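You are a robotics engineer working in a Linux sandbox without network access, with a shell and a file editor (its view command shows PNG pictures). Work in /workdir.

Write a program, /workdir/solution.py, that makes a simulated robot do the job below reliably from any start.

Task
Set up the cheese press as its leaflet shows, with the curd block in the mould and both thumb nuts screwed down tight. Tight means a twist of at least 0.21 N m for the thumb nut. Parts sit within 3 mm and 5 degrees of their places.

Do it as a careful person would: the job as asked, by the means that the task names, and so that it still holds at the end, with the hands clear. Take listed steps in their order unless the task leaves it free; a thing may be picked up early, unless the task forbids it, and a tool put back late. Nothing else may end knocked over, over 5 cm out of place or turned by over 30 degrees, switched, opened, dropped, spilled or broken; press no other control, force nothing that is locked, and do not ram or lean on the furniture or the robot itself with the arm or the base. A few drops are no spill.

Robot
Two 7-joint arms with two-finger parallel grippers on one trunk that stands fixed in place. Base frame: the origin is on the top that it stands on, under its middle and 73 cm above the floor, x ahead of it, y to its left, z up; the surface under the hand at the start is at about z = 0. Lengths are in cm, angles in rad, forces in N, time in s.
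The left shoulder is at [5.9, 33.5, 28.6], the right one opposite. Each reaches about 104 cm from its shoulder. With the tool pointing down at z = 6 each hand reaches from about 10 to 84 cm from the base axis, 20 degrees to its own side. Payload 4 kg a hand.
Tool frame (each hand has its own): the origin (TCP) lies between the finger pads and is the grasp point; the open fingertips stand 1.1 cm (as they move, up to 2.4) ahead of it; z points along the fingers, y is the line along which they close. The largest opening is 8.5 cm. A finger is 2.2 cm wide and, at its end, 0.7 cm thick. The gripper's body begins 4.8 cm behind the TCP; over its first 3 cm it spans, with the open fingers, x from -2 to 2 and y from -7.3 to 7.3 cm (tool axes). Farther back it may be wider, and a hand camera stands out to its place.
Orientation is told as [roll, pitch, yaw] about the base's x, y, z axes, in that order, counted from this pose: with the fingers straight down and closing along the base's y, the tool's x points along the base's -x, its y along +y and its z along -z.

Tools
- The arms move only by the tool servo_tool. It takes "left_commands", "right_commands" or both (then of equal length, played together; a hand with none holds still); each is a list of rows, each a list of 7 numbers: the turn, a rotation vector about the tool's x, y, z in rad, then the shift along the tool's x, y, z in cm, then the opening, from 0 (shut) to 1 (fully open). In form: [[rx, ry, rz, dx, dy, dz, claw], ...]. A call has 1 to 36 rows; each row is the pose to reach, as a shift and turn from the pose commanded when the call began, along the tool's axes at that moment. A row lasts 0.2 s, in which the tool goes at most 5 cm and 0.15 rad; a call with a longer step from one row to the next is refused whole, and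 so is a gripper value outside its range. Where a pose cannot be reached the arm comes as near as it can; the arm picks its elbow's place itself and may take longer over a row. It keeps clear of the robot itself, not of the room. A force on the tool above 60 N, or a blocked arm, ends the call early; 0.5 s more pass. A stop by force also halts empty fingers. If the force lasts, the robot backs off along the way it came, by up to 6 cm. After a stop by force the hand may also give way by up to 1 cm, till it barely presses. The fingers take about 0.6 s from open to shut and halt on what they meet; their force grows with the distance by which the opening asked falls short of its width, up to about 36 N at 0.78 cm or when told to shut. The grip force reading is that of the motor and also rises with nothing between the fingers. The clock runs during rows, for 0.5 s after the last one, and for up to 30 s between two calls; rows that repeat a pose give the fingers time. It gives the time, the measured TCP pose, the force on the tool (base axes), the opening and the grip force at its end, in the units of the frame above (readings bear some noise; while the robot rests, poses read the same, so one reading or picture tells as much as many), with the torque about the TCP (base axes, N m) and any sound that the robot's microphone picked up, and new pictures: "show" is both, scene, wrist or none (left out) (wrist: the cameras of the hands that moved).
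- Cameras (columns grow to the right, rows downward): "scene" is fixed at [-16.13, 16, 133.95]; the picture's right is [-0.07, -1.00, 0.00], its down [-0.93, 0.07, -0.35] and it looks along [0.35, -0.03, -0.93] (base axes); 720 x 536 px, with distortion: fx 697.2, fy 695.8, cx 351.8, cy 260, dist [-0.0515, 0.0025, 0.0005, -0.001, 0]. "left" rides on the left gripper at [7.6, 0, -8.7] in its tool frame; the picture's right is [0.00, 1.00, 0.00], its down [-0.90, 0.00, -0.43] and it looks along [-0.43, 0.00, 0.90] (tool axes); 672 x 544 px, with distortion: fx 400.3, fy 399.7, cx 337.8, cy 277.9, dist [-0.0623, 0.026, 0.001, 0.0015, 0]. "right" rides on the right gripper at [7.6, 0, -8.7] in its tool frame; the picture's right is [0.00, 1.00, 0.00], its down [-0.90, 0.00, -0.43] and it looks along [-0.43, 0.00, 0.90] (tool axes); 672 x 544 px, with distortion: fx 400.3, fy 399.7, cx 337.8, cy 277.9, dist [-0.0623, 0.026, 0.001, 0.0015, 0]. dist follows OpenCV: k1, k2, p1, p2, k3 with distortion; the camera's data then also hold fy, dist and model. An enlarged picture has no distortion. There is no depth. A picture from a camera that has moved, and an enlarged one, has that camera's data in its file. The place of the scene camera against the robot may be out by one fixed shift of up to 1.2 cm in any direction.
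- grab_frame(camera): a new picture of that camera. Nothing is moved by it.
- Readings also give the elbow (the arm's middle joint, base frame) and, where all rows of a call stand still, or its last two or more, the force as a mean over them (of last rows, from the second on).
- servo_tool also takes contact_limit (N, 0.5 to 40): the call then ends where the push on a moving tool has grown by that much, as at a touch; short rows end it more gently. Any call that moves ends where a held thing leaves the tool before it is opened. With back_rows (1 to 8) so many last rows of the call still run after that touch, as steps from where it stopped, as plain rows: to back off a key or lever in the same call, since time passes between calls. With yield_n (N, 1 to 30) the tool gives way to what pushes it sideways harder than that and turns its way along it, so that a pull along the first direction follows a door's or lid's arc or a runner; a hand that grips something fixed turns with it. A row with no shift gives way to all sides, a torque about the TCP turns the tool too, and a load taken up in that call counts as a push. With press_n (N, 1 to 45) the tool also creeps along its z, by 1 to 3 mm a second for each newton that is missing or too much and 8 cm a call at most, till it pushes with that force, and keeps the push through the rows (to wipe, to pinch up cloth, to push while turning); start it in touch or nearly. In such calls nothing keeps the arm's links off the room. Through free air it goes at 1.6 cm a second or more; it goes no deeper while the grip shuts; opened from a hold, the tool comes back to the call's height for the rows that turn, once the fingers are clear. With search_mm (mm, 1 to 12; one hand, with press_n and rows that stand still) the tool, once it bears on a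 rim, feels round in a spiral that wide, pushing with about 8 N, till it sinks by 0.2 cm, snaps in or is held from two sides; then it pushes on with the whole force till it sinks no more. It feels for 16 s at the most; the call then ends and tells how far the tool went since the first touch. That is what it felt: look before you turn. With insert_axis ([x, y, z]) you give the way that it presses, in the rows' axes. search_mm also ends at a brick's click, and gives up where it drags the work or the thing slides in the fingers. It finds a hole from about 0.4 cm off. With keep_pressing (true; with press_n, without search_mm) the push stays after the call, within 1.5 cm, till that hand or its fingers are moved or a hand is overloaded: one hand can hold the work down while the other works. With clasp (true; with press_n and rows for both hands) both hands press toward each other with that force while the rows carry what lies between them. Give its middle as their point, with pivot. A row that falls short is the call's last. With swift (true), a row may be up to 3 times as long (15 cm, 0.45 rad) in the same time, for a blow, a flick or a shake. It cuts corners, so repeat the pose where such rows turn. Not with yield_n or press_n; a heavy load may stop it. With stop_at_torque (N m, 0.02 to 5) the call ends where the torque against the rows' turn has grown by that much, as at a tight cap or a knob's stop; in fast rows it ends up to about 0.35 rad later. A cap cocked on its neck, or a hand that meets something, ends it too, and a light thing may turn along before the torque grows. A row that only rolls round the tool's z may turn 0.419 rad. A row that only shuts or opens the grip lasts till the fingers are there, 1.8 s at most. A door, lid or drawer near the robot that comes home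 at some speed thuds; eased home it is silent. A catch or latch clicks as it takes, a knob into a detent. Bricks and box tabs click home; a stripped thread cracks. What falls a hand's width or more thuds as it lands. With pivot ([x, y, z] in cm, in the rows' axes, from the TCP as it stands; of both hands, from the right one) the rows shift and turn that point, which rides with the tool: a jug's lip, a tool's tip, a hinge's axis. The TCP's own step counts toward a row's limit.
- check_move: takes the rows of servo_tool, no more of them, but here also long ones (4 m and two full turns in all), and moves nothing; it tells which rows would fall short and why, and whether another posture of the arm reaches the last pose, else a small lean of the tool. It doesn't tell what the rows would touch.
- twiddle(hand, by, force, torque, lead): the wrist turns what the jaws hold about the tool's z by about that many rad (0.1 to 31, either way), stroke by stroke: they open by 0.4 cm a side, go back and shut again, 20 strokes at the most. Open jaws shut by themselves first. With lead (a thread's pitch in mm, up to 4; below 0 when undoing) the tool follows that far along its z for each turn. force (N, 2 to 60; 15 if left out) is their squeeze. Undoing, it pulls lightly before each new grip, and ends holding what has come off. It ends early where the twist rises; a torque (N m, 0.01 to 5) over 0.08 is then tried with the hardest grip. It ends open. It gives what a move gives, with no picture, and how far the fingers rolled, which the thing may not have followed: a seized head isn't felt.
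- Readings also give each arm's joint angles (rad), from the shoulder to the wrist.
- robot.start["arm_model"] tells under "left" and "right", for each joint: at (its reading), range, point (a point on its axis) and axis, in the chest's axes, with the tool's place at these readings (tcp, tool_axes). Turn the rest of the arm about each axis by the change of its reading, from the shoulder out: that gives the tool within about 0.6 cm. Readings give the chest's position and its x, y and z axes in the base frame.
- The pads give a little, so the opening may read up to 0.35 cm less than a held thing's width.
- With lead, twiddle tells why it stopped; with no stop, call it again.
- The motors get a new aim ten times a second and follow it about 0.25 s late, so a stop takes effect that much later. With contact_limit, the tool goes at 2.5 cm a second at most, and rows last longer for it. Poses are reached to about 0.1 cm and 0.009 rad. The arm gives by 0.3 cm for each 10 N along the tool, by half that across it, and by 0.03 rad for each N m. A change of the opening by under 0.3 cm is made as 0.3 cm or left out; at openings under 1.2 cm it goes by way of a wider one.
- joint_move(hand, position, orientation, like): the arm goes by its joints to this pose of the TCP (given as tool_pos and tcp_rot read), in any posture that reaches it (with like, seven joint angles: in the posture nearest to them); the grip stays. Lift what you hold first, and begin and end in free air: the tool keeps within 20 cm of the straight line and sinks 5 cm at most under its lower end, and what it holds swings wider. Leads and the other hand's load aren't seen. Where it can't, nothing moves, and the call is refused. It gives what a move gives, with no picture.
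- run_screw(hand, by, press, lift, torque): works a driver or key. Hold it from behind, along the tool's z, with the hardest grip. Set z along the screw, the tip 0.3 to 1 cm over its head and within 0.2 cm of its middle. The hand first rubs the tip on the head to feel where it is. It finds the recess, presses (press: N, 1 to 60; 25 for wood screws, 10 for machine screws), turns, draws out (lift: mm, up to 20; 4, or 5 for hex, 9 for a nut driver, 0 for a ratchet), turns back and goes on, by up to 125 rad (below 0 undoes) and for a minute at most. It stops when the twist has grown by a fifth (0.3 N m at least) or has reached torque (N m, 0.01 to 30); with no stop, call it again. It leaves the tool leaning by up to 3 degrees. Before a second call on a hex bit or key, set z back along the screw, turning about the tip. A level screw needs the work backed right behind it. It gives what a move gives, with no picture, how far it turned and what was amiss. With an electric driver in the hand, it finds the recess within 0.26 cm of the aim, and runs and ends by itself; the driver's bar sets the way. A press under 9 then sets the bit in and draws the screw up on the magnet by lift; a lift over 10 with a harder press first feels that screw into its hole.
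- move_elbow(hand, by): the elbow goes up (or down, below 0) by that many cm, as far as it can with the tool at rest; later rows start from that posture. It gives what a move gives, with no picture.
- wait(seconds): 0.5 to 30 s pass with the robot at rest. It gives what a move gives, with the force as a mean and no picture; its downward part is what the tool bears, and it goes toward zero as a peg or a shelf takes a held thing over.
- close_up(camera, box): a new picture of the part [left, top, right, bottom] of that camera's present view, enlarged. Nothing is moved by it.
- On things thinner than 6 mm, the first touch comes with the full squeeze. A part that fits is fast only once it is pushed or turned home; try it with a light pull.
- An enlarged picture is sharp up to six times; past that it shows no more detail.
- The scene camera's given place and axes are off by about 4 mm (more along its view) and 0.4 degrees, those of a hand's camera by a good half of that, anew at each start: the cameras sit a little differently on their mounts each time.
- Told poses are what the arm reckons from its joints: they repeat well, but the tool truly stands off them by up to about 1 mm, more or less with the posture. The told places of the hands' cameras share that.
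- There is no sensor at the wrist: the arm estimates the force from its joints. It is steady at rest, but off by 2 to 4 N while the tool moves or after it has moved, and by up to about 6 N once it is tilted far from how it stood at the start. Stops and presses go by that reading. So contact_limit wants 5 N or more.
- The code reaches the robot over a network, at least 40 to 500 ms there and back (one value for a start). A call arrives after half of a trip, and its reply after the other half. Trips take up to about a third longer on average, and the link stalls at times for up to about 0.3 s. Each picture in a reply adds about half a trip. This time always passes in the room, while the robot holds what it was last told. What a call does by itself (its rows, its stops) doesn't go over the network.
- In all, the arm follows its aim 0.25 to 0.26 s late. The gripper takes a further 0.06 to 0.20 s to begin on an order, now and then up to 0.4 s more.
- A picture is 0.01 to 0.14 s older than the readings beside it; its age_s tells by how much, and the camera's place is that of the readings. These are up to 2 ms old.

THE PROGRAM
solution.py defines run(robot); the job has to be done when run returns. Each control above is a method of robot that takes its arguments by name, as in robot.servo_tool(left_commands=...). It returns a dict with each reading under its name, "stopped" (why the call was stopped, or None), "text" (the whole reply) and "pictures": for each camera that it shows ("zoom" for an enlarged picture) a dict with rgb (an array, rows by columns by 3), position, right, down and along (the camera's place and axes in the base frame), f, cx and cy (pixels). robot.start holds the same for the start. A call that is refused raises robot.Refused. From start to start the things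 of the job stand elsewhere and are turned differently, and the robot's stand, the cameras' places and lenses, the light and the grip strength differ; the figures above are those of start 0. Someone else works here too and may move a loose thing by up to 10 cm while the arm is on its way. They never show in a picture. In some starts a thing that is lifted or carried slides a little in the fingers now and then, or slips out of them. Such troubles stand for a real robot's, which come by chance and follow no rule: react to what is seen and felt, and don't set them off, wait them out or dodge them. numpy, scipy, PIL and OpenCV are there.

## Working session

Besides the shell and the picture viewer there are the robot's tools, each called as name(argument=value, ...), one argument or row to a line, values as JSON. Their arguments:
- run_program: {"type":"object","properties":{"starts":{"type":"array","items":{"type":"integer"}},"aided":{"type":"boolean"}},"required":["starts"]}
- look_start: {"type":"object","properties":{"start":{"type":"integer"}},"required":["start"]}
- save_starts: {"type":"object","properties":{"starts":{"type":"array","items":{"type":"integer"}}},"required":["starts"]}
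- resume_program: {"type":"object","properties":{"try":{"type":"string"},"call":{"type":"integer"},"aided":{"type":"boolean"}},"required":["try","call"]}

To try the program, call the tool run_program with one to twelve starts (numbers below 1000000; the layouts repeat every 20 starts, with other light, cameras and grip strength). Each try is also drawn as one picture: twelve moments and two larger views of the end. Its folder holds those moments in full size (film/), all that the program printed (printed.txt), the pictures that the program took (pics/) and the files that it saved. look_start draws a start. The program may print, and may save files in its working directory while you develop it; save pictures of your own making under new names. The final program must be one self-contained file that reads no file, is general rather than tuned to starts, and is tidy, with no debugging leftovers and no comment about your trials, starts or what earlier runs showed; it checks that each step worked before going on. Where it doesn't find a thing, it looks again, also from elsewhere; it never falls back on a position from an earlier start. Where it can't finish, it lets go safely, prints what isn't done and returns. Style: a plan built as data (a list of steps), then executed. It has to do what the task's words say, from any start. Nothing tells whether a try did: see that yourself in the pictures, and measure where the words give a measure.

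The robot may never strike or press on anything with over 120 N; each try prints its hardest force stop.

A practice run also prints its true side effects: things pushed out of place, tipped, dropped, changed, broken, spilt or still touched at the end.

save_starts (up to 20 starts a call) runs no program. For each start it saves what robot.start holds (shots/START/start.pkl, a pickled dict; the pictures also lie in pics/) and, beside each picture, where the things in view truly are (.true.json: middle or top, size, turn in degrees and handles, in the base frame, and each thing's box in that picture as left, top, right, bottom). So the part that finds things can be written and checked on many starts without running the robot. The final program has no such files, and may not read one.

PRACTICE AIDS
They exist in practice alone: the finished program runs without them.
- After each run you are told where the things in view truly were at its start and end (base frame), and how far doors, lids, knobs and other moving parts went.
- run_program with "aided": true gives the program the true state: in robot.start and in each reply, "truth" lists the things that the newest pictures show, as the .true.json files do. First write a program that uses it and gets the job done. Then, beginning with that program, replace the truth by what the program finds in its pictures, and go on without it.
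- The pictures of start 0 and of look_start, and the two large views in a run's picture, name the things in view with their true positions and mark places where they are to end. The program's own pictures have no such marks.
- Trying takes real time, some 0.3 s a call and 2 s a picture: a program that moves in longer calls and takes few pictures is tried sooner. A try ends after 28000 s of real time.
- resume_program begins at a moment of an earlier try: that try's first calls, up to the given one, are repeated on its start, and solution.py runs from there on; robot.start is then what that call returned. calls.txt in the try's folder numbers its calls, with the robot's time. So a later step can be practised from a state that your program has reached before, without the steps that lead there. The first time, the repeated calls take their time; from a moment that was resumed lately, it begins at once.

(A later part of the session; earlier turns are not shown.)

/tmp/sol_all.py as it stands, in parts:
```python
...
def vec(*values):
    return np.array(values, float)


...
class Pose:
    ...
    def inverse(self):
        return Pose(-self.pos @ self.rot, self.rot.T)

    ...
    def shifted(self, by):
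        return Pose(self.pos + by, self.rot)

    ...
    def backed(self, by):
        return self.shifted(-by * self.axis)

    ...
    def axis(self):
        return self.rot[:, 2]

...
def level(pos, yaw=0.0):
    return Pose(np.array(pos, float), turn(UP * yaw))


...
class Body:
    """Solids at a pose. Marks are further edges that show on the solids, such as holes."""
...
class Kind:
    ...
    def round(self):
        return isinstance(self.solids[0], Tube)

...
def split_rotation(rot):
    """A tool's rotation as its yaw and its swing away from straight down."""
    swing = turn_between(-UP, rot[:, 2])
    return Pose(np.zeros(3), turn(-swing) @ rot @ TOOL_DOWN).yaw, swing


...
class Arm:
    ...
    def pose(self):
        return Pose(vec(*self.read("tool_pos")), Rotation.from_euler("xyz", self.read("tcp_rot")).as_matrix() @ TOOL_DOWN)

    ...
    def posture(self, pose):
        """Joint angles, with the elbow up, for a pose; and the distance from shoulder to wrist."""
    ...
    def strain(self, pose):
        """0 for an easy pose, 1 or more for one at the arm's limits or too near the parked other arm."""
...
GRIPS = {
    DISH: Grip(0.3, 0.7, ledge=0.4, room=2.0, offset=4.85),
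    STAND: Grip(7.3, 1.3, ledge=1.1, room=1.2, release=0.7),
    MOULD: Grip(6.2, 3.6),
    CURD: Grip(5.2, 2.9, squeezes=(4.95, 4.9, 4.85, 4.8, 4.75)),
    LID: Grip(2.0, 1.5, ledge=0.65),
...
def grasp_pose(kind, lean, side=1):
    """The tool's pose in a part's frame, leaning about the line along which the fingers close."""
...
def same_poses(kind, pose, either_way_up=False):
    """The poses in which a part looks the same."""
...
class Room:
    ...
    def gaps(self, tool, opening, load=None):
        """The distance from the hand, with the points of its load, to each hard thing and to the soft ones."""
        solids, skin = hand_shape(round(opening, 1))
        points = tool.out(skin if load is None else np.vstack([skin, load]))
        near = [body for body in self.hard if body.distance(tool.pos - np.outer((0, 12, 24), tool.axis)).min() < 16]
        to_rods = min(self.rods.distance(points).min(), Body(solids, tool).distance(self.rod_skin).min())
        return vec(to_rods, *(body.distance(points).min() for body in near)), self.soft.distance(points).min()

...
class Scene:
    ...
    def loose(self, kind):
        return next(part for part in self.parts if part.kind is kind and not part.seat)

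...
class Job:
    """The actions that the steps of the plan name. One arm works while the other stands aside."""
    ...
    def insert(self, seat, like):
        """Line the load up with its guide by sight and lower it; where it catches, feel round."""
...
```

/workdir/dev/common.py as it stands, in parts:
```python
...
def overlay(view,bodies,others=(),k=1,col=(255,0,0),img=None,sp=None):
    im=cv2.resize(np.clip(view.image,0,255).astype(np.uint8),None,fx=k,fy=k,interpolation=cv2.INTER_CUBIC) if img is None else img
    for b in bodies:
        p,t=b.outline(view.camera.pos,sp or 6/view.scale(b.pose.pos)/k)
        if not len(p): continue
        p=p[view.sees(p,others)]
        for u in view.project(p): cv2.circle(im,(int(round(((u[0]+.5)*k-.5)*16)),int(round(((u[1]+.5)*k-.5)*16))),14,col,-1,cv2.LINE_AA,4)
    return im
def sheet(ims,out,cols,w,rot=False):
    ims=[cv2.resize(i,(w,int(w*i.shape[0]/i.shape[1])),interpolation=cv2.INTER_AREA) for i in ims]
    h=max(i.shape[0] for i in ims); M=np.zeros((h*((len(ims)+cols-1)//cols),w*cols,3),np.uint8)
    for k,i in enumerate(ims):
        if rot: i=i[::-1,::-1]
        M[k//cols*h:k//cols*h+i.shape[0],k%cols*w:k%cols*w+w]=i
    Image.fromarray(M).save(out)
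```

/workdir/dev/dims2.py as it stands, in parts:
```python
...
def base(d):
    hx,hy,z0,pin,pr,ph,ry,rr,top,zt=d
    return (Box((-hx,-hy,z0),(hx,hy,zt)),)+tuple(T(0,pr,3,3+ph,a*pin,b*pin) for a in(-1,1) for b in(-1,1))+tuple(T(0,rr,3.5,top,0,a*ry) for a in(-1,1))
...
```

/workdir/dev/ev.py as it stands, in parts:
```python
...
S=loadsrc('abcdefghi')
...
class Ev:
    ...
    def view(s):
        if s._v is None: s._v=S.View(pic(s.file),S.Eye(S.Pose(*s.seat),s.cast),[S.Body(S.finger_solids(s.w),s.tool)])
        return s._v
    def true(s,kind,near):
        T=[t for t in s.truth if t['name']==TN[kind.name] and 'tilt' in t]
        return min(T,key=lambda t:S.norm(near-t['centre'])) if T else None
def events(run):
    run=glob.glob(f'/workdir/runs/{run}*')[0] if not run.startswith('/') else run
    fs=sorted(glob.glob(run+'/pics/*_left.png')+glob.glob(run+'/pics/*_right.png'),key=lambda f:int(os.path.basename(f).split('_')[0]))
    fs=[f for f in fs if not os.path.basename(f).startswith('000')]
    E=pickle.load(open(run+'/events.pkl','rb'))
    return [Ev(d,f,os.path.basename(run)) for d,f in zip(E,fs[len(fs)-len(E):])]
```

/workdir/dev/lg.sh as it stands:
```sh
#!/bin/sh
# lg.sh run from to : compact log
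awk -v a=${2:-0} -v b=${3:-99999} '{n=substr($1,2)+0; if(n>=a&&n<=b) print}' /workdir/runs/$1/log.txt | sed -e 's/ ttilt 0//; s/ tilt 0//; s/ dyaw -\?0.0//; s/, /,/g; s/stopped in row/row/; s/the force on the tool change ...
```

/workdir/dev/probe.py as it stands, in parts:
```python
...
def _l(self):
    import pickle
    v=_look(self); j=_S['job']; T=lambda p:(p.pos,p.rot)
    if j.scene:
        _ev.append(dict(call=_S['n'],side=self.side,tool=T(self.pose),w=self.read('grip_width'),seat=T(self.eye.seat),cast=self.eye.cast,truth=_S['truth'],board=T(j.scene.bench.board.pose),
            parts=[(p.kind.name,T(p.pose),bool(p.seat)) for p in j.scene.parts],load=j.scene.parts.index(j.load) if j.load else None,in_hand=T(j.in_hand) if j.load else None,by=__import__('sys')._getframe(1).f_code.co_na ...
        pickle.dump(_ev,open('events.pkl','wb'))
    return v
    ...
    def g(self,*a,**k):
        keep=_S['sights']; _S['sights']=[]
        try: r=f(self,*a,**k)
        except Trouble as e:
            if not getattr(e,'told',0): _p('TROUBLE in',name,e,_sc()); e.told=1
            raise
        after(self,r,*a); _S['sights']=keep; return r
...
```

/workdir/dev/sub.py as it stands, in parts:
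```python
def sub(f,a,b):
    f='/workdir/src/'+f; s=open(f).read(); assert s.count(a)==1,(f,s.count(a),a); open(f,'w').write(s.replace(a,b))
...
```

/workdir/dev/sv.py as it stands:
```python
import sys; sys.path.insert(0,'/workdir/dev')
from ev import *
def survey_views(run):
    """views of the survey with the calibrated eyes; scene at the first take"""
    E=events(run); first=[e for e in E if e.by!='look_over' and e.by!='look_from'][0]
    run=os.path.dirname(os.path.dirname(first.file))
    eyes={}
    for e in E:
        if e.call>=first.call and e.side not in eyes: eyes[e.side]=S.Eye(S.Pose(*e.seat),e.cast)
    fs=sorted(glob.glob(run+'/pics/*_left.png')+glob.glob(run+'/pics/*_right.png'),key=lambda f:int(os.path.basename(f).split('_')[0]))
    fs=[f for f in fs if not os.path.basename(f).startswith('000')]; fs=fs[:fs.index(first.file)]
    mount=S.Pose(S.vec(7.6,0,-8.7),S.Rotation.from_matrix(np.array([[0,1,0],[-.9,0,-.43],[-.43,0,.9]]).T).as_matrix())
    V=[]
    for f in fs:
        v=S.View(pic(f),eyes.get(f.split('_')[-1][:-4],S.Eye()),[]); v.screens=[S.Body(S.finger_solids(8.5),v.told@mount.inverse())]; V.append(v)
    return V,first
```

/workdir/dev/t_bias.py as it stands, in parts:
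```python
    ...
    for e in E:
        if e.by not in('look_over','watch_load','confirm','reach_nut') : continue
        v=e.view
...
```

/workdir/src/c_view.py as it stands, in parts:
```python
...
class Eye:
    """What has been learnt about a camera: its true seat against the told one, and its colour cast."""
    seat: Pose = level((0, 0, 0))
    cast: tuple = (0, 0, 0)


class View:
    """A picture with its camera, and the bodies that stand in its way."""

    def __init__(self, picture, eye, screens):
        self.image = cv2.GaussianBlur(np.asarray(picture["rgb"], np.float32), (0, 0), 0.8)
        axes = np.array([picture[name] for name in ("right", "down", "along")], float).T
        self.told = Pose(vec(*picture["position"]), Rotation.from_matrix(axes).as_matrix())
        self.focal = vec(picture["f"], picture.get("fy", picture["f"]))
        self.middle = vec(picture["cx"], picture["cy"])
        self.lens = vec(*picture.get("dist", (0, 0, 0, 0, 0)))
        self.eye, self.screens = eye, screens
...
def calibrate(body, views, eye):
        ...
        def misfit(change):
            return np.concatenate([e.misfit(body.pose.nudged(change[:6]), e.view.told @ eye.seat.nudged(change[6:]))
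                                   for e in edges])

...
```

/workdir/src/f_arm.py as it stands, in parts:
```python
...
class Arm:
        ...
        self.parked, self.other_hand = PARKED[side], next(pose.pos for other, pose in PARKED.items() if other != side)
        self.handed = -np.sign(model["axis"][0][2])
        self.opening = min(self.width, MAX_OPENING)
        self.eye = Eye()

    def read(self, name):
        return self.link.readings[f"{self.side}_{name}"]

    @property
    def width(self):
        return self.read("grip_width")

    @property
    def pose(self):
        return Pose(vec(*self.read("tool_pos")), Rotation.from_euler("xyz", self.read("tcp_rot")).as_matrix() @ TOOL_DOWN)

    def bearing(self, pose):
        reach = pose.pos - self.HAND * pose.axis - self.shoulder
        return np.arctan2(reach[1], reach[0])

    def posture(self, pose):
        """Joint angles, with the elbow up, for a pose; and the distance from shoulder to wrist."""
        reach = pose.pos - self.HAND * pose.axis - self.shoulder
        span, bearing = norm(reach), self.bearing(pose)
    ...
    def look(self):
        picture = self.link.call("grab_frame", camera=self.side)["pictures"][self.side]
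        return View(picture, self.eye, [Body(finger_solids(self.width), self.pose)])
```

```bash
cd /workdir && cat > dev/t_bias3.py <<'E'
import sys; sys.path.insert(0,'/workdir/dev')
from ev import *
for run in sorted(r for a in sys.argv[1:] for r in glob.glob(f'/workdir/runs/{a}*')):
    E=events(run); print(run)
    for e in E[:40:2]:
        rel=e.tool.inverse()@e.view.told
        print(e.call,e.side,np.round(np.degrees(S.split_rotation(e.tool.rot)[0])),np.round(rel.pos,3),np.round(S.Rotation.from_matrix(rel.rot).as_rotvec(),4),np.round(e.seat[0],2))
E
python dev/t_bias3.py 026_start15; cat runs/026_start15/pics/0*_left.json | head -40
```

```text
/workdir/runs/026_start15
16 right 90.0 [ 7.577 -0.046 -8.725] [-0.3486 -0.3513  1.5415] [0. 0. 0.]
22 right -70.0 [ 7.591  0.032 -8.773] [-0.35   -0.3481  1.542 ] [0. 0. 0.]
30 left 170.0 [ 7.623 -0.117 -8.696] [-0.3474 -0.3475  1.5439] [0. 0. 0.]
39 left 90.0 [ 7.476 -0.07  -8.707] [-0.3474 -0.3513  1.5416] [-0.09 -0.02 -0.39]
48 left 90.0 [ 7.455 -0.076 -8.68 ] [-0.3475 -0.3485  1.5428] [-0.09 -0.02 -0.39]
57 left -165.0 [ 7.651 -0.088 -8.727] [-0.349  -0.3483  1.5423] [-0.09 -0.02 -0.39]
66 left 120.0 [ 7.531 -0.129 -8.672] [-0.3484 -0.3497  1.5423] [-0.09 -0.02 -0.39]
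75 left 135.0 [ 7.538 -0.111 -8.7  ] [-0.3465 -0.3486  1.5434] [-0.09 -0.02 -0.39]
84 left 135.0 [ 7.555 -0.118 -8.695] [-0.3471 -0.3495  1.5422] [-0.09 -0.02 -0.39]
95 right 59.0 [ 7.504 -0.04  -8.775] [-0.348  -0.3495  1.5426] [0.1  0.05 0.12]
104 right -135.0 [ 7.628  0.057 -8.788] [-0.3489 -0.3481  1.5439] [0.1  0.05 0.12]
117 right -165.0 [ 7.633 -0.023 -8.75 ] [-0.3492 -0.3486  1.5435] [0.1  0.05 0.12]
126 right -135.0 [ 7.641  0.038 -8.715] [-0.3486 -0.3483  1.5422] [0.1  0.05 0.12]
135 right -105.0 [ 7.636  0.073 -8.75 ] [-0.3494 -0.3479  1.5443] [0.1  0.05 0.12]
144 right -135.0 [ 7.609  0.024 -8.741] [-0.3482 -0.346   1.5425] [0.1  0.05 0.12]
153 right -89.0 [ 7.606  0.03  -8.737] [-0.3494 -0.3489  1.5432] [0.1  0.05 0.12]
162 right -90.0 [ 7.597  0.05  -8.745] [-0.3504 -0.3471  1.5432] [0.1  0.05 0.12]
172 right -120.0 [ 7.631  0.028 -8.72 ] [-0.35   -0.3474  1.5434] [0.1  0.05 0.12]
181 right -120.0 [ 7.619e+00  3.000e-03 -8.790e+00] [-0.3485 -0.3476  1.5431] [0.1  0.05 0.12]
193 left 105.0 [ 7.497 -0.099 -8.717] [-0.3467 -0.35    1.5433] [-0.09 -0.02 -0.39]
{"position": [40.87, 24.98, 38.21], "right": [-0.0009, 1.0, 0.0003], "down": [0.9015, 0.0007, 0.4328], "along": [0.4328, 0.0007, -0.9015], "f": 400.3, "cx": 337.8, "cy": 277.9, "fy": 399.7, "dist": [-0.0623, 0.026, 0.001, 0.0015, 0], "model": "radial", "age_s": 0.047}{"position": [33.0, 61.65, 44.73], "right": [1.0, 0.0024, 0.0053], "down": [-0.0, -0.9039, 0.4278], "along": [0.0058, -0.4278, -0.9039], "f": 400.3, "cx": 337.8, "cy": 277.9, "fy": 399.7, "dist": [-0.0623, 0.026, 0.001, 0.0015, 0], "model": "radial", "age_s": 0.048}{"position": [33.08, 41.73, 44.77], "right": [1.0, 0.0045, 0.0006], "down": [0.0038, -0.9014, 0.4329], "along": [0.0025, -0.4329, -0.9014], "f": 400.3, "cx": 337.8, "cy": 277.9, "fy":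 399.7, "dist": [-0.0623, 0.026, 0.001, 0.0015, 0], "model": "radial", "age_s": 0.047}{"position": [40.65, 23.74, 35.68], "right": [1.0, -0.0002, 0.0025], "down": [-0.0013, -0.9031, 0.4293], "along": [0.0022, -0.4293, -0.9031], "f": 400.3, "cx": 337.8, "cy": 277.9, "fy": 399.7, "dist": [-0.0623, 0.026, 0.001, 0.0015, 0], "model": "radial", "age_s": 0.034}{"position": [50.09, 12.56, 35.72], "right": [-0.1729, -0.9849, 0.0022], "down": [-0.8889, 0.1569, 0.4304], "along": [-0.4243, 0.0725, -0.9026], "f": 400.3, "cx": 337.8, "cy": 277.9, "fy": 399.7, "dist": [-0.0623, 0.026, 0.001, 0.0015, 0], "model": "radial", "age_s": 0.033}{"position": [37.43, 5.18, 35.61], "right": [-0.9392, 0.3434, 0.0006], "down": [0.3099, 0.847, 0.432], "along": [0.1478, 0.406, -0.9018], "f": 400.3, "cx": 337.8, "cy": 277.9, "fy": 399.7, "dist": [-0.0623, 0.026, 0.001, 0.0015, 0], "model": "radial", "age_s": 0.031}{"position": [49.52, 26.62, 21.87], "right": [-1.0, 0.0016, -0.0055], "down": [-0.001, 0.9037, 0.4282], "along": [0.0057, 0.4282, -0.9037], "f": 400.3, "cx": 337.8, "cy": 277.9, "fy": 399.7, "dist": [-0.0623, 0.026, 0.001, 0.0015, 0], "model": "radial", "age_s": 0.019}{"position": [49.66, 26.71, 12.92], "right": [-1.0, -0.0041, -0.001], "down": [-0.0042, 0.9046, 0.4263], "along": [-0.0009, 0.4263, -0.9046], "f": 400.3, "cx": 337.8, "cy": 277.9, "fy": 399.7, "dist": [-0.0623, 0.026, 0.001, 0.0015, 0], "model": "radial", "age_s": 0.029}{"position": [45.55, 6.56, 20.57], "right": [-1.0, 0.0041, -0.0025], "down": [0.0026, 0.9014, 0.4329], "along": [0.0041, 0.4329, -0.9014], "f": 400.3, "cx": 337.8, "cy": 277.9, "fy": 399.7, "dist": [-0.0623, 0.026, 0.001, 0.0015, 0], "model": "radial", "age_s": 0.027}{"position": [45.63, 6.62, 25.17], "right": [-1.0, -0.0049, -0.0018], "down": [-0.0051, 0.9025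, 0.4308], "along": [-0.0004, 0.4308, -0.9025], "f": 400.3, "cx": 337.8, "cy": 277.9, "fy": 399.7, "dist": [-0.0623, 0.026, 0.001, 0.0015, 0], "model": "radial", "age_s": 0.024}{"position": [41.89, 41.16, 19.4], "right": [0.2553, -0.9669, 0.0052], "down": [-0.7462, -0.1937, 0.637], "along": [-0.6149, -0.1665, -0.7709], "f": 400.3, "cx": 337.8, "cy": 277.9, "fy": 399.7, "dist": [-0.0623, 0.026, 0.001, 0.0015, 0], "model": "radial", "age_s": 0.034}{"position": [39.64, 40.54, 10.54], "right": [0.2552, -0.9669, -0.0034], "down": [-0.7449, -0.1988, 0.6368], "along": [-0.6163, -0.16, -0.771], "f": 400.3, "cx": 337.8, "cy": 277.9, "fy": 399.7, "dist": [-0.0623, 0.026, 0.001, 0.0015, 0], "model": "radial", "age_s": 0.027}{"position": [45.73, 6.03, 19.34], "right": [-0.8646, -0.5025, -0.0028], "down": [-0.3871, 0.6626, 0.6413], "along": [-0.3204, 0.5554, -0.7674], "f": 400.3, "cx": 337.8, "cy": 277.9, "fy": 399.7, "dist": [-0.0623, 0.026, 0.001, 0.0015, 0], "model": "radial", "age_s": 0.037}{"position": [46.7, 4.15, 23.06], "right": [-0.8693, -0.4944, -0.0], "down": [-0.3824, 0.6722, 0.634], "along": [-0.3134, 0.5511, -0.7733], "f": 400.3, "cx": 337.8, "cy": 277.9, "fy": 399.7, "dist": [-0.0623, 0.026, 0.001, 0.0015, 0], "model": "radial", "age_s": 0.018}{"position": [53.82, -11.32, 24.24], "right": [-0.7065, -0.7077, -0.0041], "down": [-0.6406, 0.637, 0.4288], "along": [-0.3008, 0.3055, -0.9034], "f": 400.3, "cx": 337.8, "cy": 277.9, "fy": 399.7, "dist": [-0.0623, 0.026, 0.001, 0.0015, 0], "model": "radial", "age_s": 0.023}{"position": [53.82, -11.31, 15.18], "right": [-0.7066, -0.7076, -0.0037], "down": [-0.6411, 0.6381, 0.4264], "along": [-0.2993, 0.3036, -0.9045], "f": 400.3, "cx": 337.8, "cy": 277.9, "fy": 399.7, "dist": [-0.0623, 0.026, 0.001, 0.0015, 0], "model": "radial",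 "age_s": 0.028}
```

```bash
cd /workdir && cat > dev/t_bias3.py <<'E'
import sys; sys.path.insert(0,'/workdir/dev')
from ev import *
import json
f=lambda v:'('+','.join('%+3.0f'%x for x in np.round(v*100)+0)+')'
for run in sorted(r for a in sys.argv[1:] for r in glob.glob(f'/workdir/runs/{a}*')):
    E=events(run); t=[e.true(S.BASE,e.tool.pos) for e in E if e.true(S.BASE,e.tool.pos)][0]; c=np.array(t['centre'])
    for side in ('left','right'):
        A=[];b=[];D=[];H=[]
        for e in E:
            if e.side!=side: continue
            p=np.array(json.load(open(e.file.replace('.png','.json')))['position'])
            A.append(np.c_[e.tool.rot,np.eye(3)]); b.append(p-e.tool.pos)
            if e.by in('watch_load','confirm'): D.append(e.scene.base.pose.pos-c)
        if len(A)<8: continue
        A=np.vstack(A); b=np.concatenate(b); x=np.linalg.lstsq(A,b,rcond=None)[0]; res=(A@x-b).reshape(-1,3)
        print(os.path.basename(run),side[0],len(res),'mount',np.round(x[:3],2),'w',f(x[3:]),'res',f(res.std(0)),'d',f(np.median(D,0)[:2]) if D else None, 'seat',[f(e.seat[0]) for e in E if e.side==side][-1])
E
python dev/t_bias3.py 026 024; head -c 1500 runs/026_start15/calls.txt
```

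```text
024_start0 l 34 mount [ 7.57  0.   -8.74] w ( -6, +9, -5) res ( +2, +2, +2) d ( -4, +6) seat ( +4, +8,-13)
024_start0 r 42 mount [ 7.57  0.   -8.71] w ( -1, +5, +3) res ( +1, +2, +1) d ( +0, -5) seat (+12,+10, +9)
024_start1 l 106 mount [ 7.57  0.   -8.67] w ( -9, -6, +3) res ( +2, +2, +2) d (-13, -4) seat ( -5, +9,+14)
024_start11 l 11 mount [ 7.57  0.01 -8.66] w ( +8, -8, +4) res ( +1, +2, +2) d (+14,-10) seat (-12,+14, -5)
024_start11 r 35 mount [ 7.57 -0.   -8.68] w ( +1, -4, +5) res ( +2, +2, +1) d (+14, -7) seat ( +2,+17,-17)
024_start19 l 8 mount [ 7.57 -0.02 -8.75] w ( -8, -6, -4) res ( +2, +1, +2) d ( +1, -3) seat ( +3, +6,+10)
024_start19 r 76 mount [ 7.57 -0.   -8.69] w ( -3, -2, +4) res ( +1, +2, +2) d ( +8, +7) seat (+25,-10,+33)
026_start11 l 31 mount [ 7.57  0.01 -8.69] w ( +7, -6, +1) res ( +2, +1, +2) d (+13,-11) seat (-12,+13, -5)
026_start11 r 50 mount [ 7.58 -0.   -8.72] w ( +1, -4, +1) res ( +2, +2, +2) d (+13, -9) seat ( +3,+21,-16)
026_start15 l 42 mount [ 7.57  0.   -8.67] w ( +8, +9, +3) res ( +2, +2, +2) d (+22,+11) seat ( -9, -2,-39)
026_start15 r 33 mount [ 7.57  0.   -8.7 ] w ( +5, +3, +5) res ( +2, +2, +2) d (+13,+10) seat (+10, +5,+12)
026_start16 l 67 mount [ 7.57  0.   -8.71] w ( -3,-11, -1) res ( +2, +2, +2) d ( +7,-12) seat ( +3,+13, +7)
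026_start16 r 11 mount [ 7.57 -0.   -8.7 ] w ( -3, -4, +5) res ( +1, +2, +1) d ( -3, -4) seat (-11, -6,+17)
026_start18 l 63 mount [ 7.58 -0.01 -8.7 ] w (-10, -8, +0) res ( +2, +2, +2) d ( -6,-11) seat ( +8, -1,+25)
026_start3 l 54 mount [ 7.57  0.   -8.63] w ( +6,-12, +6) res ( +2, +2, +2) d (+10, -9) seat ( -1,-12,-13)
026_start3 r 52 mount [ 7.57 -0.   -8.69] w ( +1, -6, +6) res ( +2, +2, +2) d ( +5,-16) seat (-12,-15,+37)
026_start5 r 61 mount [ 7.56 -0.   -8.41] w ( -1, +5,+34) res ( +2, +2, +2) d ( -3, +0) seat (-28,-30,-22)
1 1.2 s servo_tool
2 12.1 s joint_move
3 13.2 s servo_tool
4 24.9 s joint_move
5 26.5 s servo_tool
6 26.6 s grab_frame
7 29.1 s servo_tool
8 29.2 s grab_frame
9 32.1 s servo_tool
10 34.0 s servo_tool
11 34.1 s grab_frame
12 36.6 s servo_tool
13 36.7 s grab_frame
14 44.8 s servo_tool
15 45.9 s servo_tool
16 46.0 s grab_frame
17 50.4 s servo_tool
18 51.4 s servo_tool
19 51.5 s grab_frame
20 56.0 s servo_tool
21 57.0 s servo_tool
22 57.1 s grab_frame
23 64.2 s servo_tool
24 65.2 s servo_tool
25 69.6 s servo_tool
26 70.7 s servo_tool
27 70.8 s grab_frame
28 75.2 s servo_tool
29 76.2 s servo_tool
30 76.3 s grab_frame
31 80.8 s servo_tool
32 81.8 s servo_tool
33 81.9 s grab_frame
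34 118.6 s servo_tool
35 119.6 s servo_tool
36 123.4 s joint_move
37 130.7 s servo_tool
38 131.7 s servo_tool
39 131.8 s grab_frame
40 134.2 s servo_tool
41 137.4 s servo_tool
42 138.5 s servo_tool
43 138.6 s grab_frame
44 140.3 s servo_tool
45 142.0 s servo_tool
46 146.9 s servo_tool
47 148.0 s servo_tool
48 148.1 s grab_frame
49 149.9 s servo_tool
50 151.0 s servo_tool
51 155.4 s servo_tool
52 156.8 s servo_tool
53 159.1 s servo_tool
54 159.2 s grab_frame
55 165.7 s servo_tool
56 166.8 s servo_tool
57 166.9 s grab_frame
58 169.3 s servo_tool
59 172.9 s servo_tool
60 174.0 s servo_tool
61 174.1 s grab_frame
62 175.8 s servo_tool
63 177.5 s servo_tool
64 183.7 s servo_tool
65 184.8 s servo_tool
66 184.9 s grab_frame
67 186.8 s servo_tool
68 187.8 s servo_tool
69 193.5 s servo_tool
70 195.1 s servo_tool
71 
```

```bash
cd /workdir && python - <<'E'
import sys; sys.path.insert(0,'/workdir/dev')
from sub import *
sub('c_view.py','''    """What has been learnt about a camera: its true seat against the told one, and its colour cast."""
    seat: Pose = level((0, 0, 0))
    cast: tuple = (0, 0, 0)
''','''    """What has been learnt about a camera: its true seat against the told one, and its colour cast.

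    offset is how far its told places lie off those that the told poses of its hand imply.
    """
    seat: Pose = level((0, 0, 0))
    cast: tuple = (0, 0, 0)
    offset: tuple = (0, 0, 0)
    samples: list = field(default_factory=lambda: [np.c_[np.zeros((3, 3)), np.diag((0.2, 0.2, 5)), np.zeros(3)]])

    def compare(self, tool, place):
        """Tell the camera's mount, which turns with the hand, from the offset, which does not."""
        self.samples.append(np.c_[tool.rot, np.eye(3), place - tool.pos])
        rows = np.vstack(self.samples)
        self.offset = np.linalg.lstsq(rows[:, :6], rows[:, 6], rcond=None)[0][3:]
''')
sub('c_view.py','''    @property
    def camera(self):
        return self.told @ self.eye.seat
''','''    @property
    def mount(self):
        return Pose(self.told.pos - self.eye.offset, self.told.rot)

    @property
    def camera(self):
        return self.mount @ self.eye.seat
''')
sub('c_view.py','e.view.told @ eye.seat.nudged','e.view.mount @ eye.seat.nudged')
sub('f_arm.py','''        return View(picture, self.eye,''','''        self.eye.compare(self.pose, vec(*picture["position"]))
        return View(picture, self.eye,''')
E
sed -i 's/seat=T(self.eye.seat),cast=self.eye.cast,/seat=T(self.eye.seat),cast=self.eye.cast,offset=self.eye.offset,/' dev/probe.py
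sed -i 's/S.Eye(S.Pose(\*s.seat),s.cast)/S.Eye(S.Pose(*s.seat),s.cast,getattr(s,"offset",(0,0,0)))/' dev/ev.py
sed -i 's/S.Eye(S.Pose(\*e.seat),e.cast)/S.Eye(S.Pose(*e.seat),e.cast,getattr(e,"offset",(0,0,0)))/' dev/sv.py
dev/lg.sh 026_start5 0 999 220 | cut -c1-260 | grep -v "  base\|seated\|lower\|  load" | head -50; cat dev/t_tip.py
```

```text
[34 t88] survey [([0.27,-0.11,0.21],[-0.02,-0.01,-0.0]),([-0.28,-0.3,-0.22],[-0.02,-0.03,-0.0])] base [35.4,9.1,2.5] t0; cross bar [20.4,9.0,3.0] t0; whey dish [39.4,28.9,1.9] t0; draining stand [21.8,31.0,2.2] t0; mould
[34 t88] CHOOSE whey dish left cost 1.2 yaw 90>90 lean 0>0 to [35.4,9.1,4.0] direct
[40 t139]   follow True whey dish at [39.4,29.2,1.9] err [-0.12,0.16,-0.01] 0.62/391/0.23 0.62/391/0.23 +9
[46 t150]  take True w 0.4 18.1 0.72/455/0.04 j3 -0.501
[55 t168]  confirm whey dish at [35.5,9.3,4.9] err [-0.04,0.17,-0.0] off [0.02,0.11,0.0]
[55 t168] CHOOSE draining stand right cost 3.2 yaw -105>-120 lean 0>0 to [35.4,9.2,4.4] direct
[60 t186]   follow True draining stand at [21.8,31.0,2.2] err [-0.06,-0.03,-0.0] 0.72/362/0.07 0.80/884/0.02 +2
[66 t197]  take True w 7.21 20.4 0.62/542/0.05 j3 -0.742
[75 t217]  confirm draining stand at [35.5,9.0,5.6] err [-0.05,-0.08,-0.01] off [0.08,0.02,-0.0]
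[75 t217] CHOOSE mould right cost 0.1 yaw -135>-135 lean 0>0 to [35.5,9.0,5.0] direct
[78 t223]   follow True mould at [40.4,-6.5,3.8] err [-0.06,0.01,-0.01] 0.83/207/0.10 0.63/634/0.05 +4
[83 t235]  take True w 6.2 20.8 0.93/121/0.03 +2 j3 -0.719
[92 t255]  confirm mould at [35.5,9.0,7.7] err [-0.04,0.01,-0.01] off [-0.02,-0.01,-0.0]
[92 t255] CHOOSE curd block right cost 1.6 yaw -150>-135 lean 0>0 to [35.5,9.0,7.9] direct
[95 t262]   follow True curd block at [36.2,-17.6,3.0] err [-0.05,0.01,0.0] 0.82/145/0.02 0.76/384/0.01 +2
[103 t276]  take True w 5.12 3.6 0.81/158/0.06 +2 j3 -0.637
[113 t299]  confirm curd block at [35.4,9.0,6.9] err [-0.05,0.01,-0.0] off [-0.02,0.02,-0.0]
[113 t299] CHOOSE lid right cost 1.7 yaw -165>-135 lean 0>0 to [35.5,9.0,9.0] direct
[116 t306]   follow True lid at [31.4,-6.5,2.4] err [-0.1,-0.0,-0.01] 0.78/158/0.05 0.67/436/0.01 +4
[121 t316]  take True w 1.96 20.5 0.82/213/0.02 j3 -0.609
[130 t335]  confirm lid at [35.6,9.1,10.3] err [-0.05,-0.03,-0.01] off [0.03,0.04,-0.0]
[130 t335] TROUBLE in choose no hand can take the pressing block where it lies 
[131 t341]  hand freed
[140 t359]  BASE again base at [35.5,9.0,2.5] err [-0.05,0.01,-7.83] dyaw -0.1 0.85/1235/0.04 +4
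[140 t359]  on press False False pressing block at [52.6,-15.6,1.9] tilt 90 err [-0.04,-0.05,-0.0] ttilt 90 0.22(0.01)/465/0.08 0.33(0.01)/455/0.96 0.32(0.01)/451/1.20 +1
[151 t386]   follow True pressing block at [52.6,-15.6,1.9] tilt 90 err [-0.03,-0.03,-0.0] ttilt 90 0.70/350/0.02 0.70/350/0.02 +110
[151 t386]  found again pressing block at [52.6,-15.6,1.9] tilt 90 err [-0.03,-0.03,-0.0] ttilt 90
[151 t386] TROUBLE in choose no hand can take the pressing block where it lies 
[152 t402]  hand freed
[164 t432]  BASE again base at [35.5,9.0,2.5] err [-0.04,0.02,-7.83] 0.85/1231/0.01 +4
[164 t432]  on press False False pressing block at [52.6,-15.6,1.9] tilt 90 err [-0.03,-0.03,-0.0] ttilt 90 0.23(0.01)/465/0.06 0.31(0.01)/453/1.02 0.31(0.01)/467/0.91 +1
[175 t461]   follow True pressing block at [52.6,-15.6,1.9] tilt 90 err [-0.01,-0.02,-0.0] ttilt 90 0.69/349/0.02 0.69/349/0.02 +110
[175 t461]  found again pressing block at [52.6,-15.6,1.9] tilt 90 err [-0.01,-0.02,-0.0] ttilt 90
[175 t461] TROUBLE in choose no hand can take the pressing block where it lies 
[176 t477]  hand freed
[186 t502]  BASE again base at [35.4,9.0,2.5] err [-0.05,0.01,-7.83] dyaw -0.1 0.85/1226/0.02 +4
[186 t502]  on press False False pressing block at [52.6,-15.6,1.9] tilt 90 err [-0.01,-0.02,-0.0] ttilt 90 0.18(0.01)/465/0.03 0.32(0.01)/439/1.16 0.29(0.01)/461/1.11 +1
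[198 t535]   follow True pressing block at [52.6,-15.6,1.9] tilt 90 err [-0.02,-0.04,-0.0] ttilt 90 0.78/351/0.03 0.75/483/0.02 +21
[198 t535]  found again pressing block at [52.6,-15.6,1.9] tilt 90 err [-0.02,-0.04,-0.0] ttilt 90
[198 t535] TROUBLE in choose no hand can take the pressing block where it lies 
[199 t543]  hand freed
[210 t569]  BASE again base at [35.5,9.0,2.5] err [-0.05,0.02,-7.83] dyaw -0.1 0.86/1228/0.01 +4
[210 t569]  on press False False pressing block at [52.6,-15.6,1.9] tilt 90 err [-0.02,-0.04,-0.0] ttilt 90 0.23(0.01)/465/0.16 0.28(0.01)/455/0.95 0.31(0.01)/458/1.11 +1
[222 t602]   follow True pressing block at [52.6,-15.6,1.9] tilt 90 err [-0.03,-0.03,-0.0] ttilt 90 0.73/350/0.02 0.75/482/0.02 +21
[222 t602]  found again pressing block at [52.6,-15.6,1.9] tilt 90 err [-0.03,-0.03,-0.0] ttilt 90
[222 t602] TROUBLE in choose no hand can take the pressing block where it lies 
[223 t610]  hand freed
[234 t636]  BASE again base at [35.4,9.0,2.5] err [-0.05,0.0,-7.83] 0.84/1223/0.02 +4
[234 t636]  on press False False pressing block at [52.6,-15.6,1.9] tilt 90 err [-0.03,-0.03,-0.0] ttilt 90 0.22(0.01)/465/0.10 0.32(0.01)/455/0.98 0.30(0.01)/466/0.87 +1
[246 t669]   follow True pressing block at [52.6,-15.6,1.9] tilt 90 err [-0.03,-0.03,-0.0] ttilt 90 0.76/347/0.01 0.75/454/0.02 +21
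import sys; sys.path.insert(0,'/workdir/dev')
from ev import *
import time,copy
E=events("/workdir/runs/024_start19")
st=pickle.load(open(glob.glob('/workdir/shots/19/start.pkl')[0],'rb'))
class R: start=st; Refused=Exception
def job_at(e):
    j=S.Job(R); j.scene=copy.deepcopy(e.scene); j.scene.base=j.scene.parts[0]
    for p,q in zip(j.scene.parts,e.scene.parts): p.kind=q.kind
    j.scene.base.pose=S.level((40.5,4,1)); j.scene.rests=[S.Body(S.BAR_RESTS,S.level((25.5,4,2.2)))]
    return j
seats={S.COLLAR:S.Seat(15.1,S.ROD_TOP,y=7.2,drop=.2),S.NUT:S.Seat(17.05,S.ROD_TOP,y=7.2),S.BLOCK:S.Seat(9.5,10.7,S.LID,play=.05),S.LID:S.Seat(7.9,9.5,S.MOULD),S.CURD:S.Seat(3.9,9.5,S.MOULD,drop=3.),S.MOULD:S.Seat(3.9,5.8,S.STAND),S.STAND:S.Seat(3.4,4.8,S.DISH),S.DISH:S.Seat(3,3.8)}
D=lambda x:int(round(np.degrees(x)))
rng=np.random.default_rng(0)
for name in sys.argv[1:]:
    k=getattr(S,name); e=[e for e in E if e.load and e.load.kind is k][0]
    for trial in range(6):
        j=job_at(e); part=j.scene.loose(k)
        ax=-S.UP if trial==5 else S.compass(12)[rng.integers(12)]
        while True:
            spot=S.level((rng.uniform(18,52),rng.uniform(-20,35),1))
            if min(b.distance(spot.pos+S.UP) for b in j.scene.bodies(but=part)+j.scene.rests)>k.radius+2: break
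        part.pose=j.scene.bench.resting(k,spot,ax); out=[]; t0=time.time()
        for n in range(5):
            try: T,direct=j.choose(part,seats[k])
            except S.Trouble as t: out.append('FAIL'); break
            a,b=T.start@T.grasp,T.target@T.grasp
            out.append(f"{T.arm.side[0]}{T.cost:.1f} {180-D(a.tilt)}>{180-D(b.tilt)} tilt{D(T.target.tilt)}"+' HOME'*direct)
            if direct: break
            part.pose=T.target
        print(name,spot.pos[:2].round(0),ax.round(1),out,f'{time.time()-t0:.0f}s',flush=True)
```

look_start(
  start=5,
)

```text
time: 0.0
left_tool_pos: [50.09, 21.09, 28.45]
left_tcp_rot: [-0.002, -0.002, 0.002]
left_force: [0.0, 0.0, 0.0]
left_wrist_torque: [0.0, 0.0, 0.0]
left_grip_width: 8.53
left_grasp_force: 0.1
left_joint angles: [-0.297, 0.522, -0.909, 1.445, 0.414, 1.374, 2.513]
left_elbow: [25.4, 39.81, 65.3]
right_tool_pos: [43.77, -14.08, 33.04]
right_tcp_rot: [0.0, 0.0, 0.0]
right_force: [0.0, 0.0, 0.0]
right_wrist_torque: [0.0, 0.0, 0.0]
right_grip_width: 8.53
right_grasp_force: 0.1
right_joint angles: [0.007, 0.335, -0.644, 1.449, 0.201, 1.424, 2.487]
right_elbow: [19.49, -33.59, 68.42]
chest position: [0.0, -0.01, 28.58]
chest axes: [[1.0, 0.0004, 0.0], [-0.0004, 1.0, 0.0], [0.0, 0.0, 1.0]]
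pictures: runs/027_start5/pics/000_scene.png, runs/027_start5/pics/000_right.png, runs/027_start5/pics/000_left.png
```

View /workdir/runs/027_start5/pics/000_scene.png

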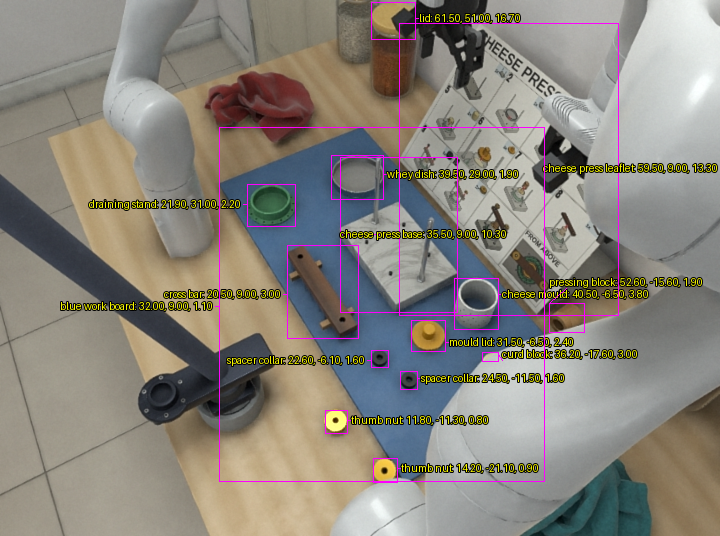

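```bash
cd /workdir && cat > dev/t_why.py <<'E'
import sys; sys.path.insert(0,'/workdir/dev')
from ev import *
st=pickle.load(open('/workdir/shots/5/start.pkl','rb'))
class R: start=st; Refused=Exception
E=events('/workdir/runs/026_start5'); e=[e for e in E if e.call>=130][0]
j=S.Job(R); j.scene=e.scene; j.scene.rests=[S.Body(S.BAR_RESTS,e.scene.loose(S.BAR).pose)]
p=j.scene.loose(S.BLOCK); print(p.pose.pos,p.pose.axis,j.scene.bench.board.pose.pos)
room=j.scene.room(but=p); g=S.GRIPS[S.BLOCK]
for lean in S.LEANS+S.TIPPING_LEANS:
  for arm in j.arms:
    gr=S.grasp_pose(S.BLOCK,lean)
    for pose in S.same_poses(S.BLOCK,p.pose):
        t=pose@gr
        if t.axis[2]<-0.5:
            ways=[t,t.backed(9),t.shifted(S.UP*9)]; s=max(arm.strain(w) for w in ways)
            if s<1.3:
                h,soft=room.gaps(t,g.width+g.room); print(lean,arm.side,t.axis.round(2),'strain %.2f'%s,h.round(1),round(soft,1),arm.posture(t)[0].round(1))
E
python dev/t_why.py
```

```text
[ 50.56892386 -15.83674397   1.8995963 ] [9.95490085e-01 9.48656468e-02 1.69274943e-05] [ 3.17405603e+01  8.95319696e+00 -3.43919186e-03]
0.95 left [-0.52 -0.63 -0.58] strain 1.12 [19.  -1.2  4.  -9.8] -8.0 [ 0.4  1.4  0.   0.5 -0.9  1.5 -0. ]
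1.57 left [ 0.07 -0.7  -0.71] strain 0.35 [10.2 -0.8  1.6  8.3 -7.2] 6.5 [ 0.5  1.   0.   1.6 -1.5  0.6  0.8]
1.57 left [ 0.05 -0.5  -0.87] strain 0.21 [12.  -0.1  2.1 -6.2] 6.3 [ 0.6  0.9  0.   1.4 -0.8  0.5 -0. ]
1.57 left [ 0.02 -0.26 -0.97] strain 0.00 [15.4  0.7  3.  -3.5] 6.1 [ 0.7  1.   0.   1.2 -0.3  0.8 -0.6]
1.57 left [-0. -0. -1.] strain 0.57 [17.6  1.6  3.1 -1.9] 5.7 [ 0.8  1.1  0.   0.8 -0.   1.2 -0.9]
1.57 right [ 0.07 -0.7  -0.71] strain 0.00 [10.2 -0.8  1.6  8.3 -7.2] 6.5 [ 0.7  1.1  0.   1.2  0.6  1.4 -1. ]
1.57 right [ 0.05 -0.5  -0.87] strain 0.00 [12.  -0.1  2.1 -6.2] 6.3 [ 0.6  1.   0.   1.4  0.5  1.1 -0.8]
1.57 right [ 0.02 -0.26 -0.97] strain 0.00 [15.4  0.7  3.  -3.5] 6.1 [ 0.5  0.8  0.   1.6  0.3  0.9 -0.6]
1.57 right [-0. -0. -1.] strain 0.00 [17.6  1.6  3.1 -1.9] 5.7 [ 0.4  0.8  0.   1.7 -0.   0.7 -0.3]
1.57 right [-0.03  0.26 -0.97] strain 0.00 [18.8  0.7  3.3 -1.3] 3.1 [ 0.2  0.8  0.   1.7 -0.4  0.7  0.3]
1.57 right [-0.05  0.5  -0.87] strain 0.00 [20.  -0.1  3.4 -0.8] -1.0 [ 0.   0.8  0.   1.7 -0.8  0.8  0.7]
1.57 right [-0.07  0.7  -0.71] strain 0.00 [21.2 -0.8  3.1 -0.2] -4.5 [-0.1  1.   0.   1.7 -1.   1.   1. ]
-1.57 left [-0. -0. -1.] strain 0.57 [15.9  1.6  3.1 -1.7] 5.7 [ 0.8  1.1  0.   0.8 -0.   1.2  2.2]
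-1.57 left [ 0.07 -0.7  -0.71] strain 0.87 [ 7.5 -0.8  1.6  6.6 -4.6] 9.9 [ 0.5  1.   0.   1.6 -1.5  0.6 -2.4]
-1.57 left [ 0.02 -0.26 -0.97] strain 0.43 [11.7  0.7  3.  -2.7] 7.5 [ 0.7  1.   0.   1.2 -0.3  0.8  2.5]
-1.57 right [-0. -0. -1.] strain 1.29 [15.9  1.6  3.1 -1.7] 5.7 [ 0.4  0.8  0.   1.7 -0.   0.7  2.9]
-1.57 right [-0.05  0.5  -0.87] strain 0.71 [20.  -0.1  3.4 -0.8] -0.3 [ 0.   0.8  0.   1.7 -0.8  0.8 -2.4]
-1.57 right [-0.07  0.7  -0.71] strain 0.06 [21.2 -0.8  3.1 -0.2] -2.1 [-0.1  1.   0.   1.7 -1.   1.  -2.2]
-1.57 right [ 0.07 -0.7  -0.71] strain 0.00 [ 7.5 -0.8  1.6  6.6 -4.6] 9.9 [0.7 1.1 0.  1.2 0.6 1.4 2.2]
-1.57 right [ 0.05 -0.5  -0.87] strain 0.19 [ 8.7 -0.1  2.1 -3.9] 8.9 [0.6 1.  0.  1.4 0.5 1.1 2.3]
-1.57 right [ 0.02 -0.26 -0.97] strain 0.62 [11.7  0.7  3.  -2.7] 7.5 [0.5 0.8 0.  1.6 0.3 0.9 2.5]
2.19 left [ 0.6  -0.15 -0.79] strain 0.51 [ 8.6  0.2  1.4 -1. ] 4.8 [ 1.   0.9  0.   1.6  1.4  0.5 -2.5]
2.19 right [ 0.63 -0.52 -0.58] strain 0.09 [-1.9 -1.2 -0.5  5.4 -1.2  7.5  7.7  5.6  6.4  7.2] 7.8 [ 0.9  1.   0.   1.9  1.4  1.  -1.8]
2.19 right [ 0.62 -0.35 -0.71] strain 0.39 [ 3.  -0.6 -0.4  6.5 -1.5 10.9] 6.3 [ 0.8  0.9  0.   2.1  1.6  0.8 -2.1]
2.19 right [ 0.6  -0.15 -0.79] strain 0.99 [ 8.6  0.2  1.4 -1. ] 4.8 [ 0.7  0.8  0.   2.2  2.   0.6 -2.5]
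-2.19 left [ 0.6  -0.15 -0.79] strain 0.51 [ 8.7  0.2  1.4 -1. ] 4.8 [1.  0.9 0.  1.6 1.4 0.5 0.6]
-2.19 right [ 0.63 -0.52 -0.58] strain 0.09 [-1.9 -1.2 -0.5  5.4 -1.2  7.5  7.7  5.7  6.6  7.3] 7.8 [0.9 1.  0.  1.9 1.4 1.  1.3]
-2.19 right [ 0.62 -0.35 -0.71] strain 0.39 [ 2.9 -0.6 -0.4  6.5 -1.5 10.9] 6.3 [0.8 0.9 0.  2.1 1.6 0.8 1.1]
-2.19 right [ 0.6  -0.15 -0.79] strain 0.99 [ 8.7  0.2  1.4 -1. ] 4.8 [0.7 0.8 0.  2.2 2.  0.6 0.7]
2.52 left [ 0.81  0.08 -0.58] strain 1.30 [12.3  0.6  1.3 -0.9] 2.9 [ 1.2  1.1  0.   1.5  1.4  0.9 -2.4]
2.52 right [ 0.84 -0.21 -0.5 ] strain 1.10 [ 6.1 -1.  -0.5  6.6 -1.2  9.8  8.3] 5.0 [ 0.9  1.1  0.   2.3  2.1  1.1 -2.7]
-2.52 left [ 0.81  0.08 -0.58] strain 1.30 [12.3 -1.1 -0.5 -0.9] 2.9 [1.2 1.1 0.  1.5 1.4 0.9 0.7]
-2.52 left [ 0.84 -0.21 -0.5 ] strain 1.10 [ 7.9 -1.5 -0.5  6.6 -1.2  8.2  5.1] 5.0 [ 1.2  1.1  0.   1.8  2.1  0.9 -0.3]
-2.52 left [ 0.82 -0.07 -0.56] strain 0.76 [10.9 -1.4 -0.5  8.4 -0.9  6. ] 4.0 [1.2 1.1 0.  1.6 1.7 0.8 0.2]
-2.52 right [ 0.84 -0.21 -0.5 ] strain 1.10 [ 7.9 -1.5 -0.5  6.6 -1.2  8.2  5.1] 5.0 [0.9 1.1 0.  2.3 2.1 1.1 0.4]
```

```bash
cd /workdir && cat > /tmp/v.py <<'E'
import sys; sys.path.insert(0,'/workdir/dev')
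from ev import *
E=events('/workdir/runs/026_start5'); ims=[]
for e in E:
    if 141<=e.call<=151:
        p=e.scene.loose(S.BLOCK); ims.append(overlay(e.view,[p.body,e.scene.bench.easel],sp=0.8)); print(e.call,e.view.camera.pos.round(0))
print([t for t in E[0].truth if 'leaf' in t['name']],[t for e in E for t in e.truth if 'leaf' in t['name']][:1])
sheet(ims,'/tmp/a.png',3,660)
E
python /tmp/v.py
```

```text
145 [ 53. -26.  36.]
148 [ 62. -14.  36.]
151 [49. -6. 36.]
[{'name': 'cheese press leaflet', 'centre': [59.5, 9.0, 13.3], 'size': [42.0, 19.3, 26.5], 'yaw': -90.0, 'tilt': 0, 'foot_top_z': [0.0, 26.5]}] [{'name': 'cheese press leaflet', 'centre': [59.5, 9.0, 13.3], 'size': [42.0, 19.3, 26.5], 'yaw': -90.0, 'tilt': 0, 'foot_top_z': [0.0, 26.5]}]
```

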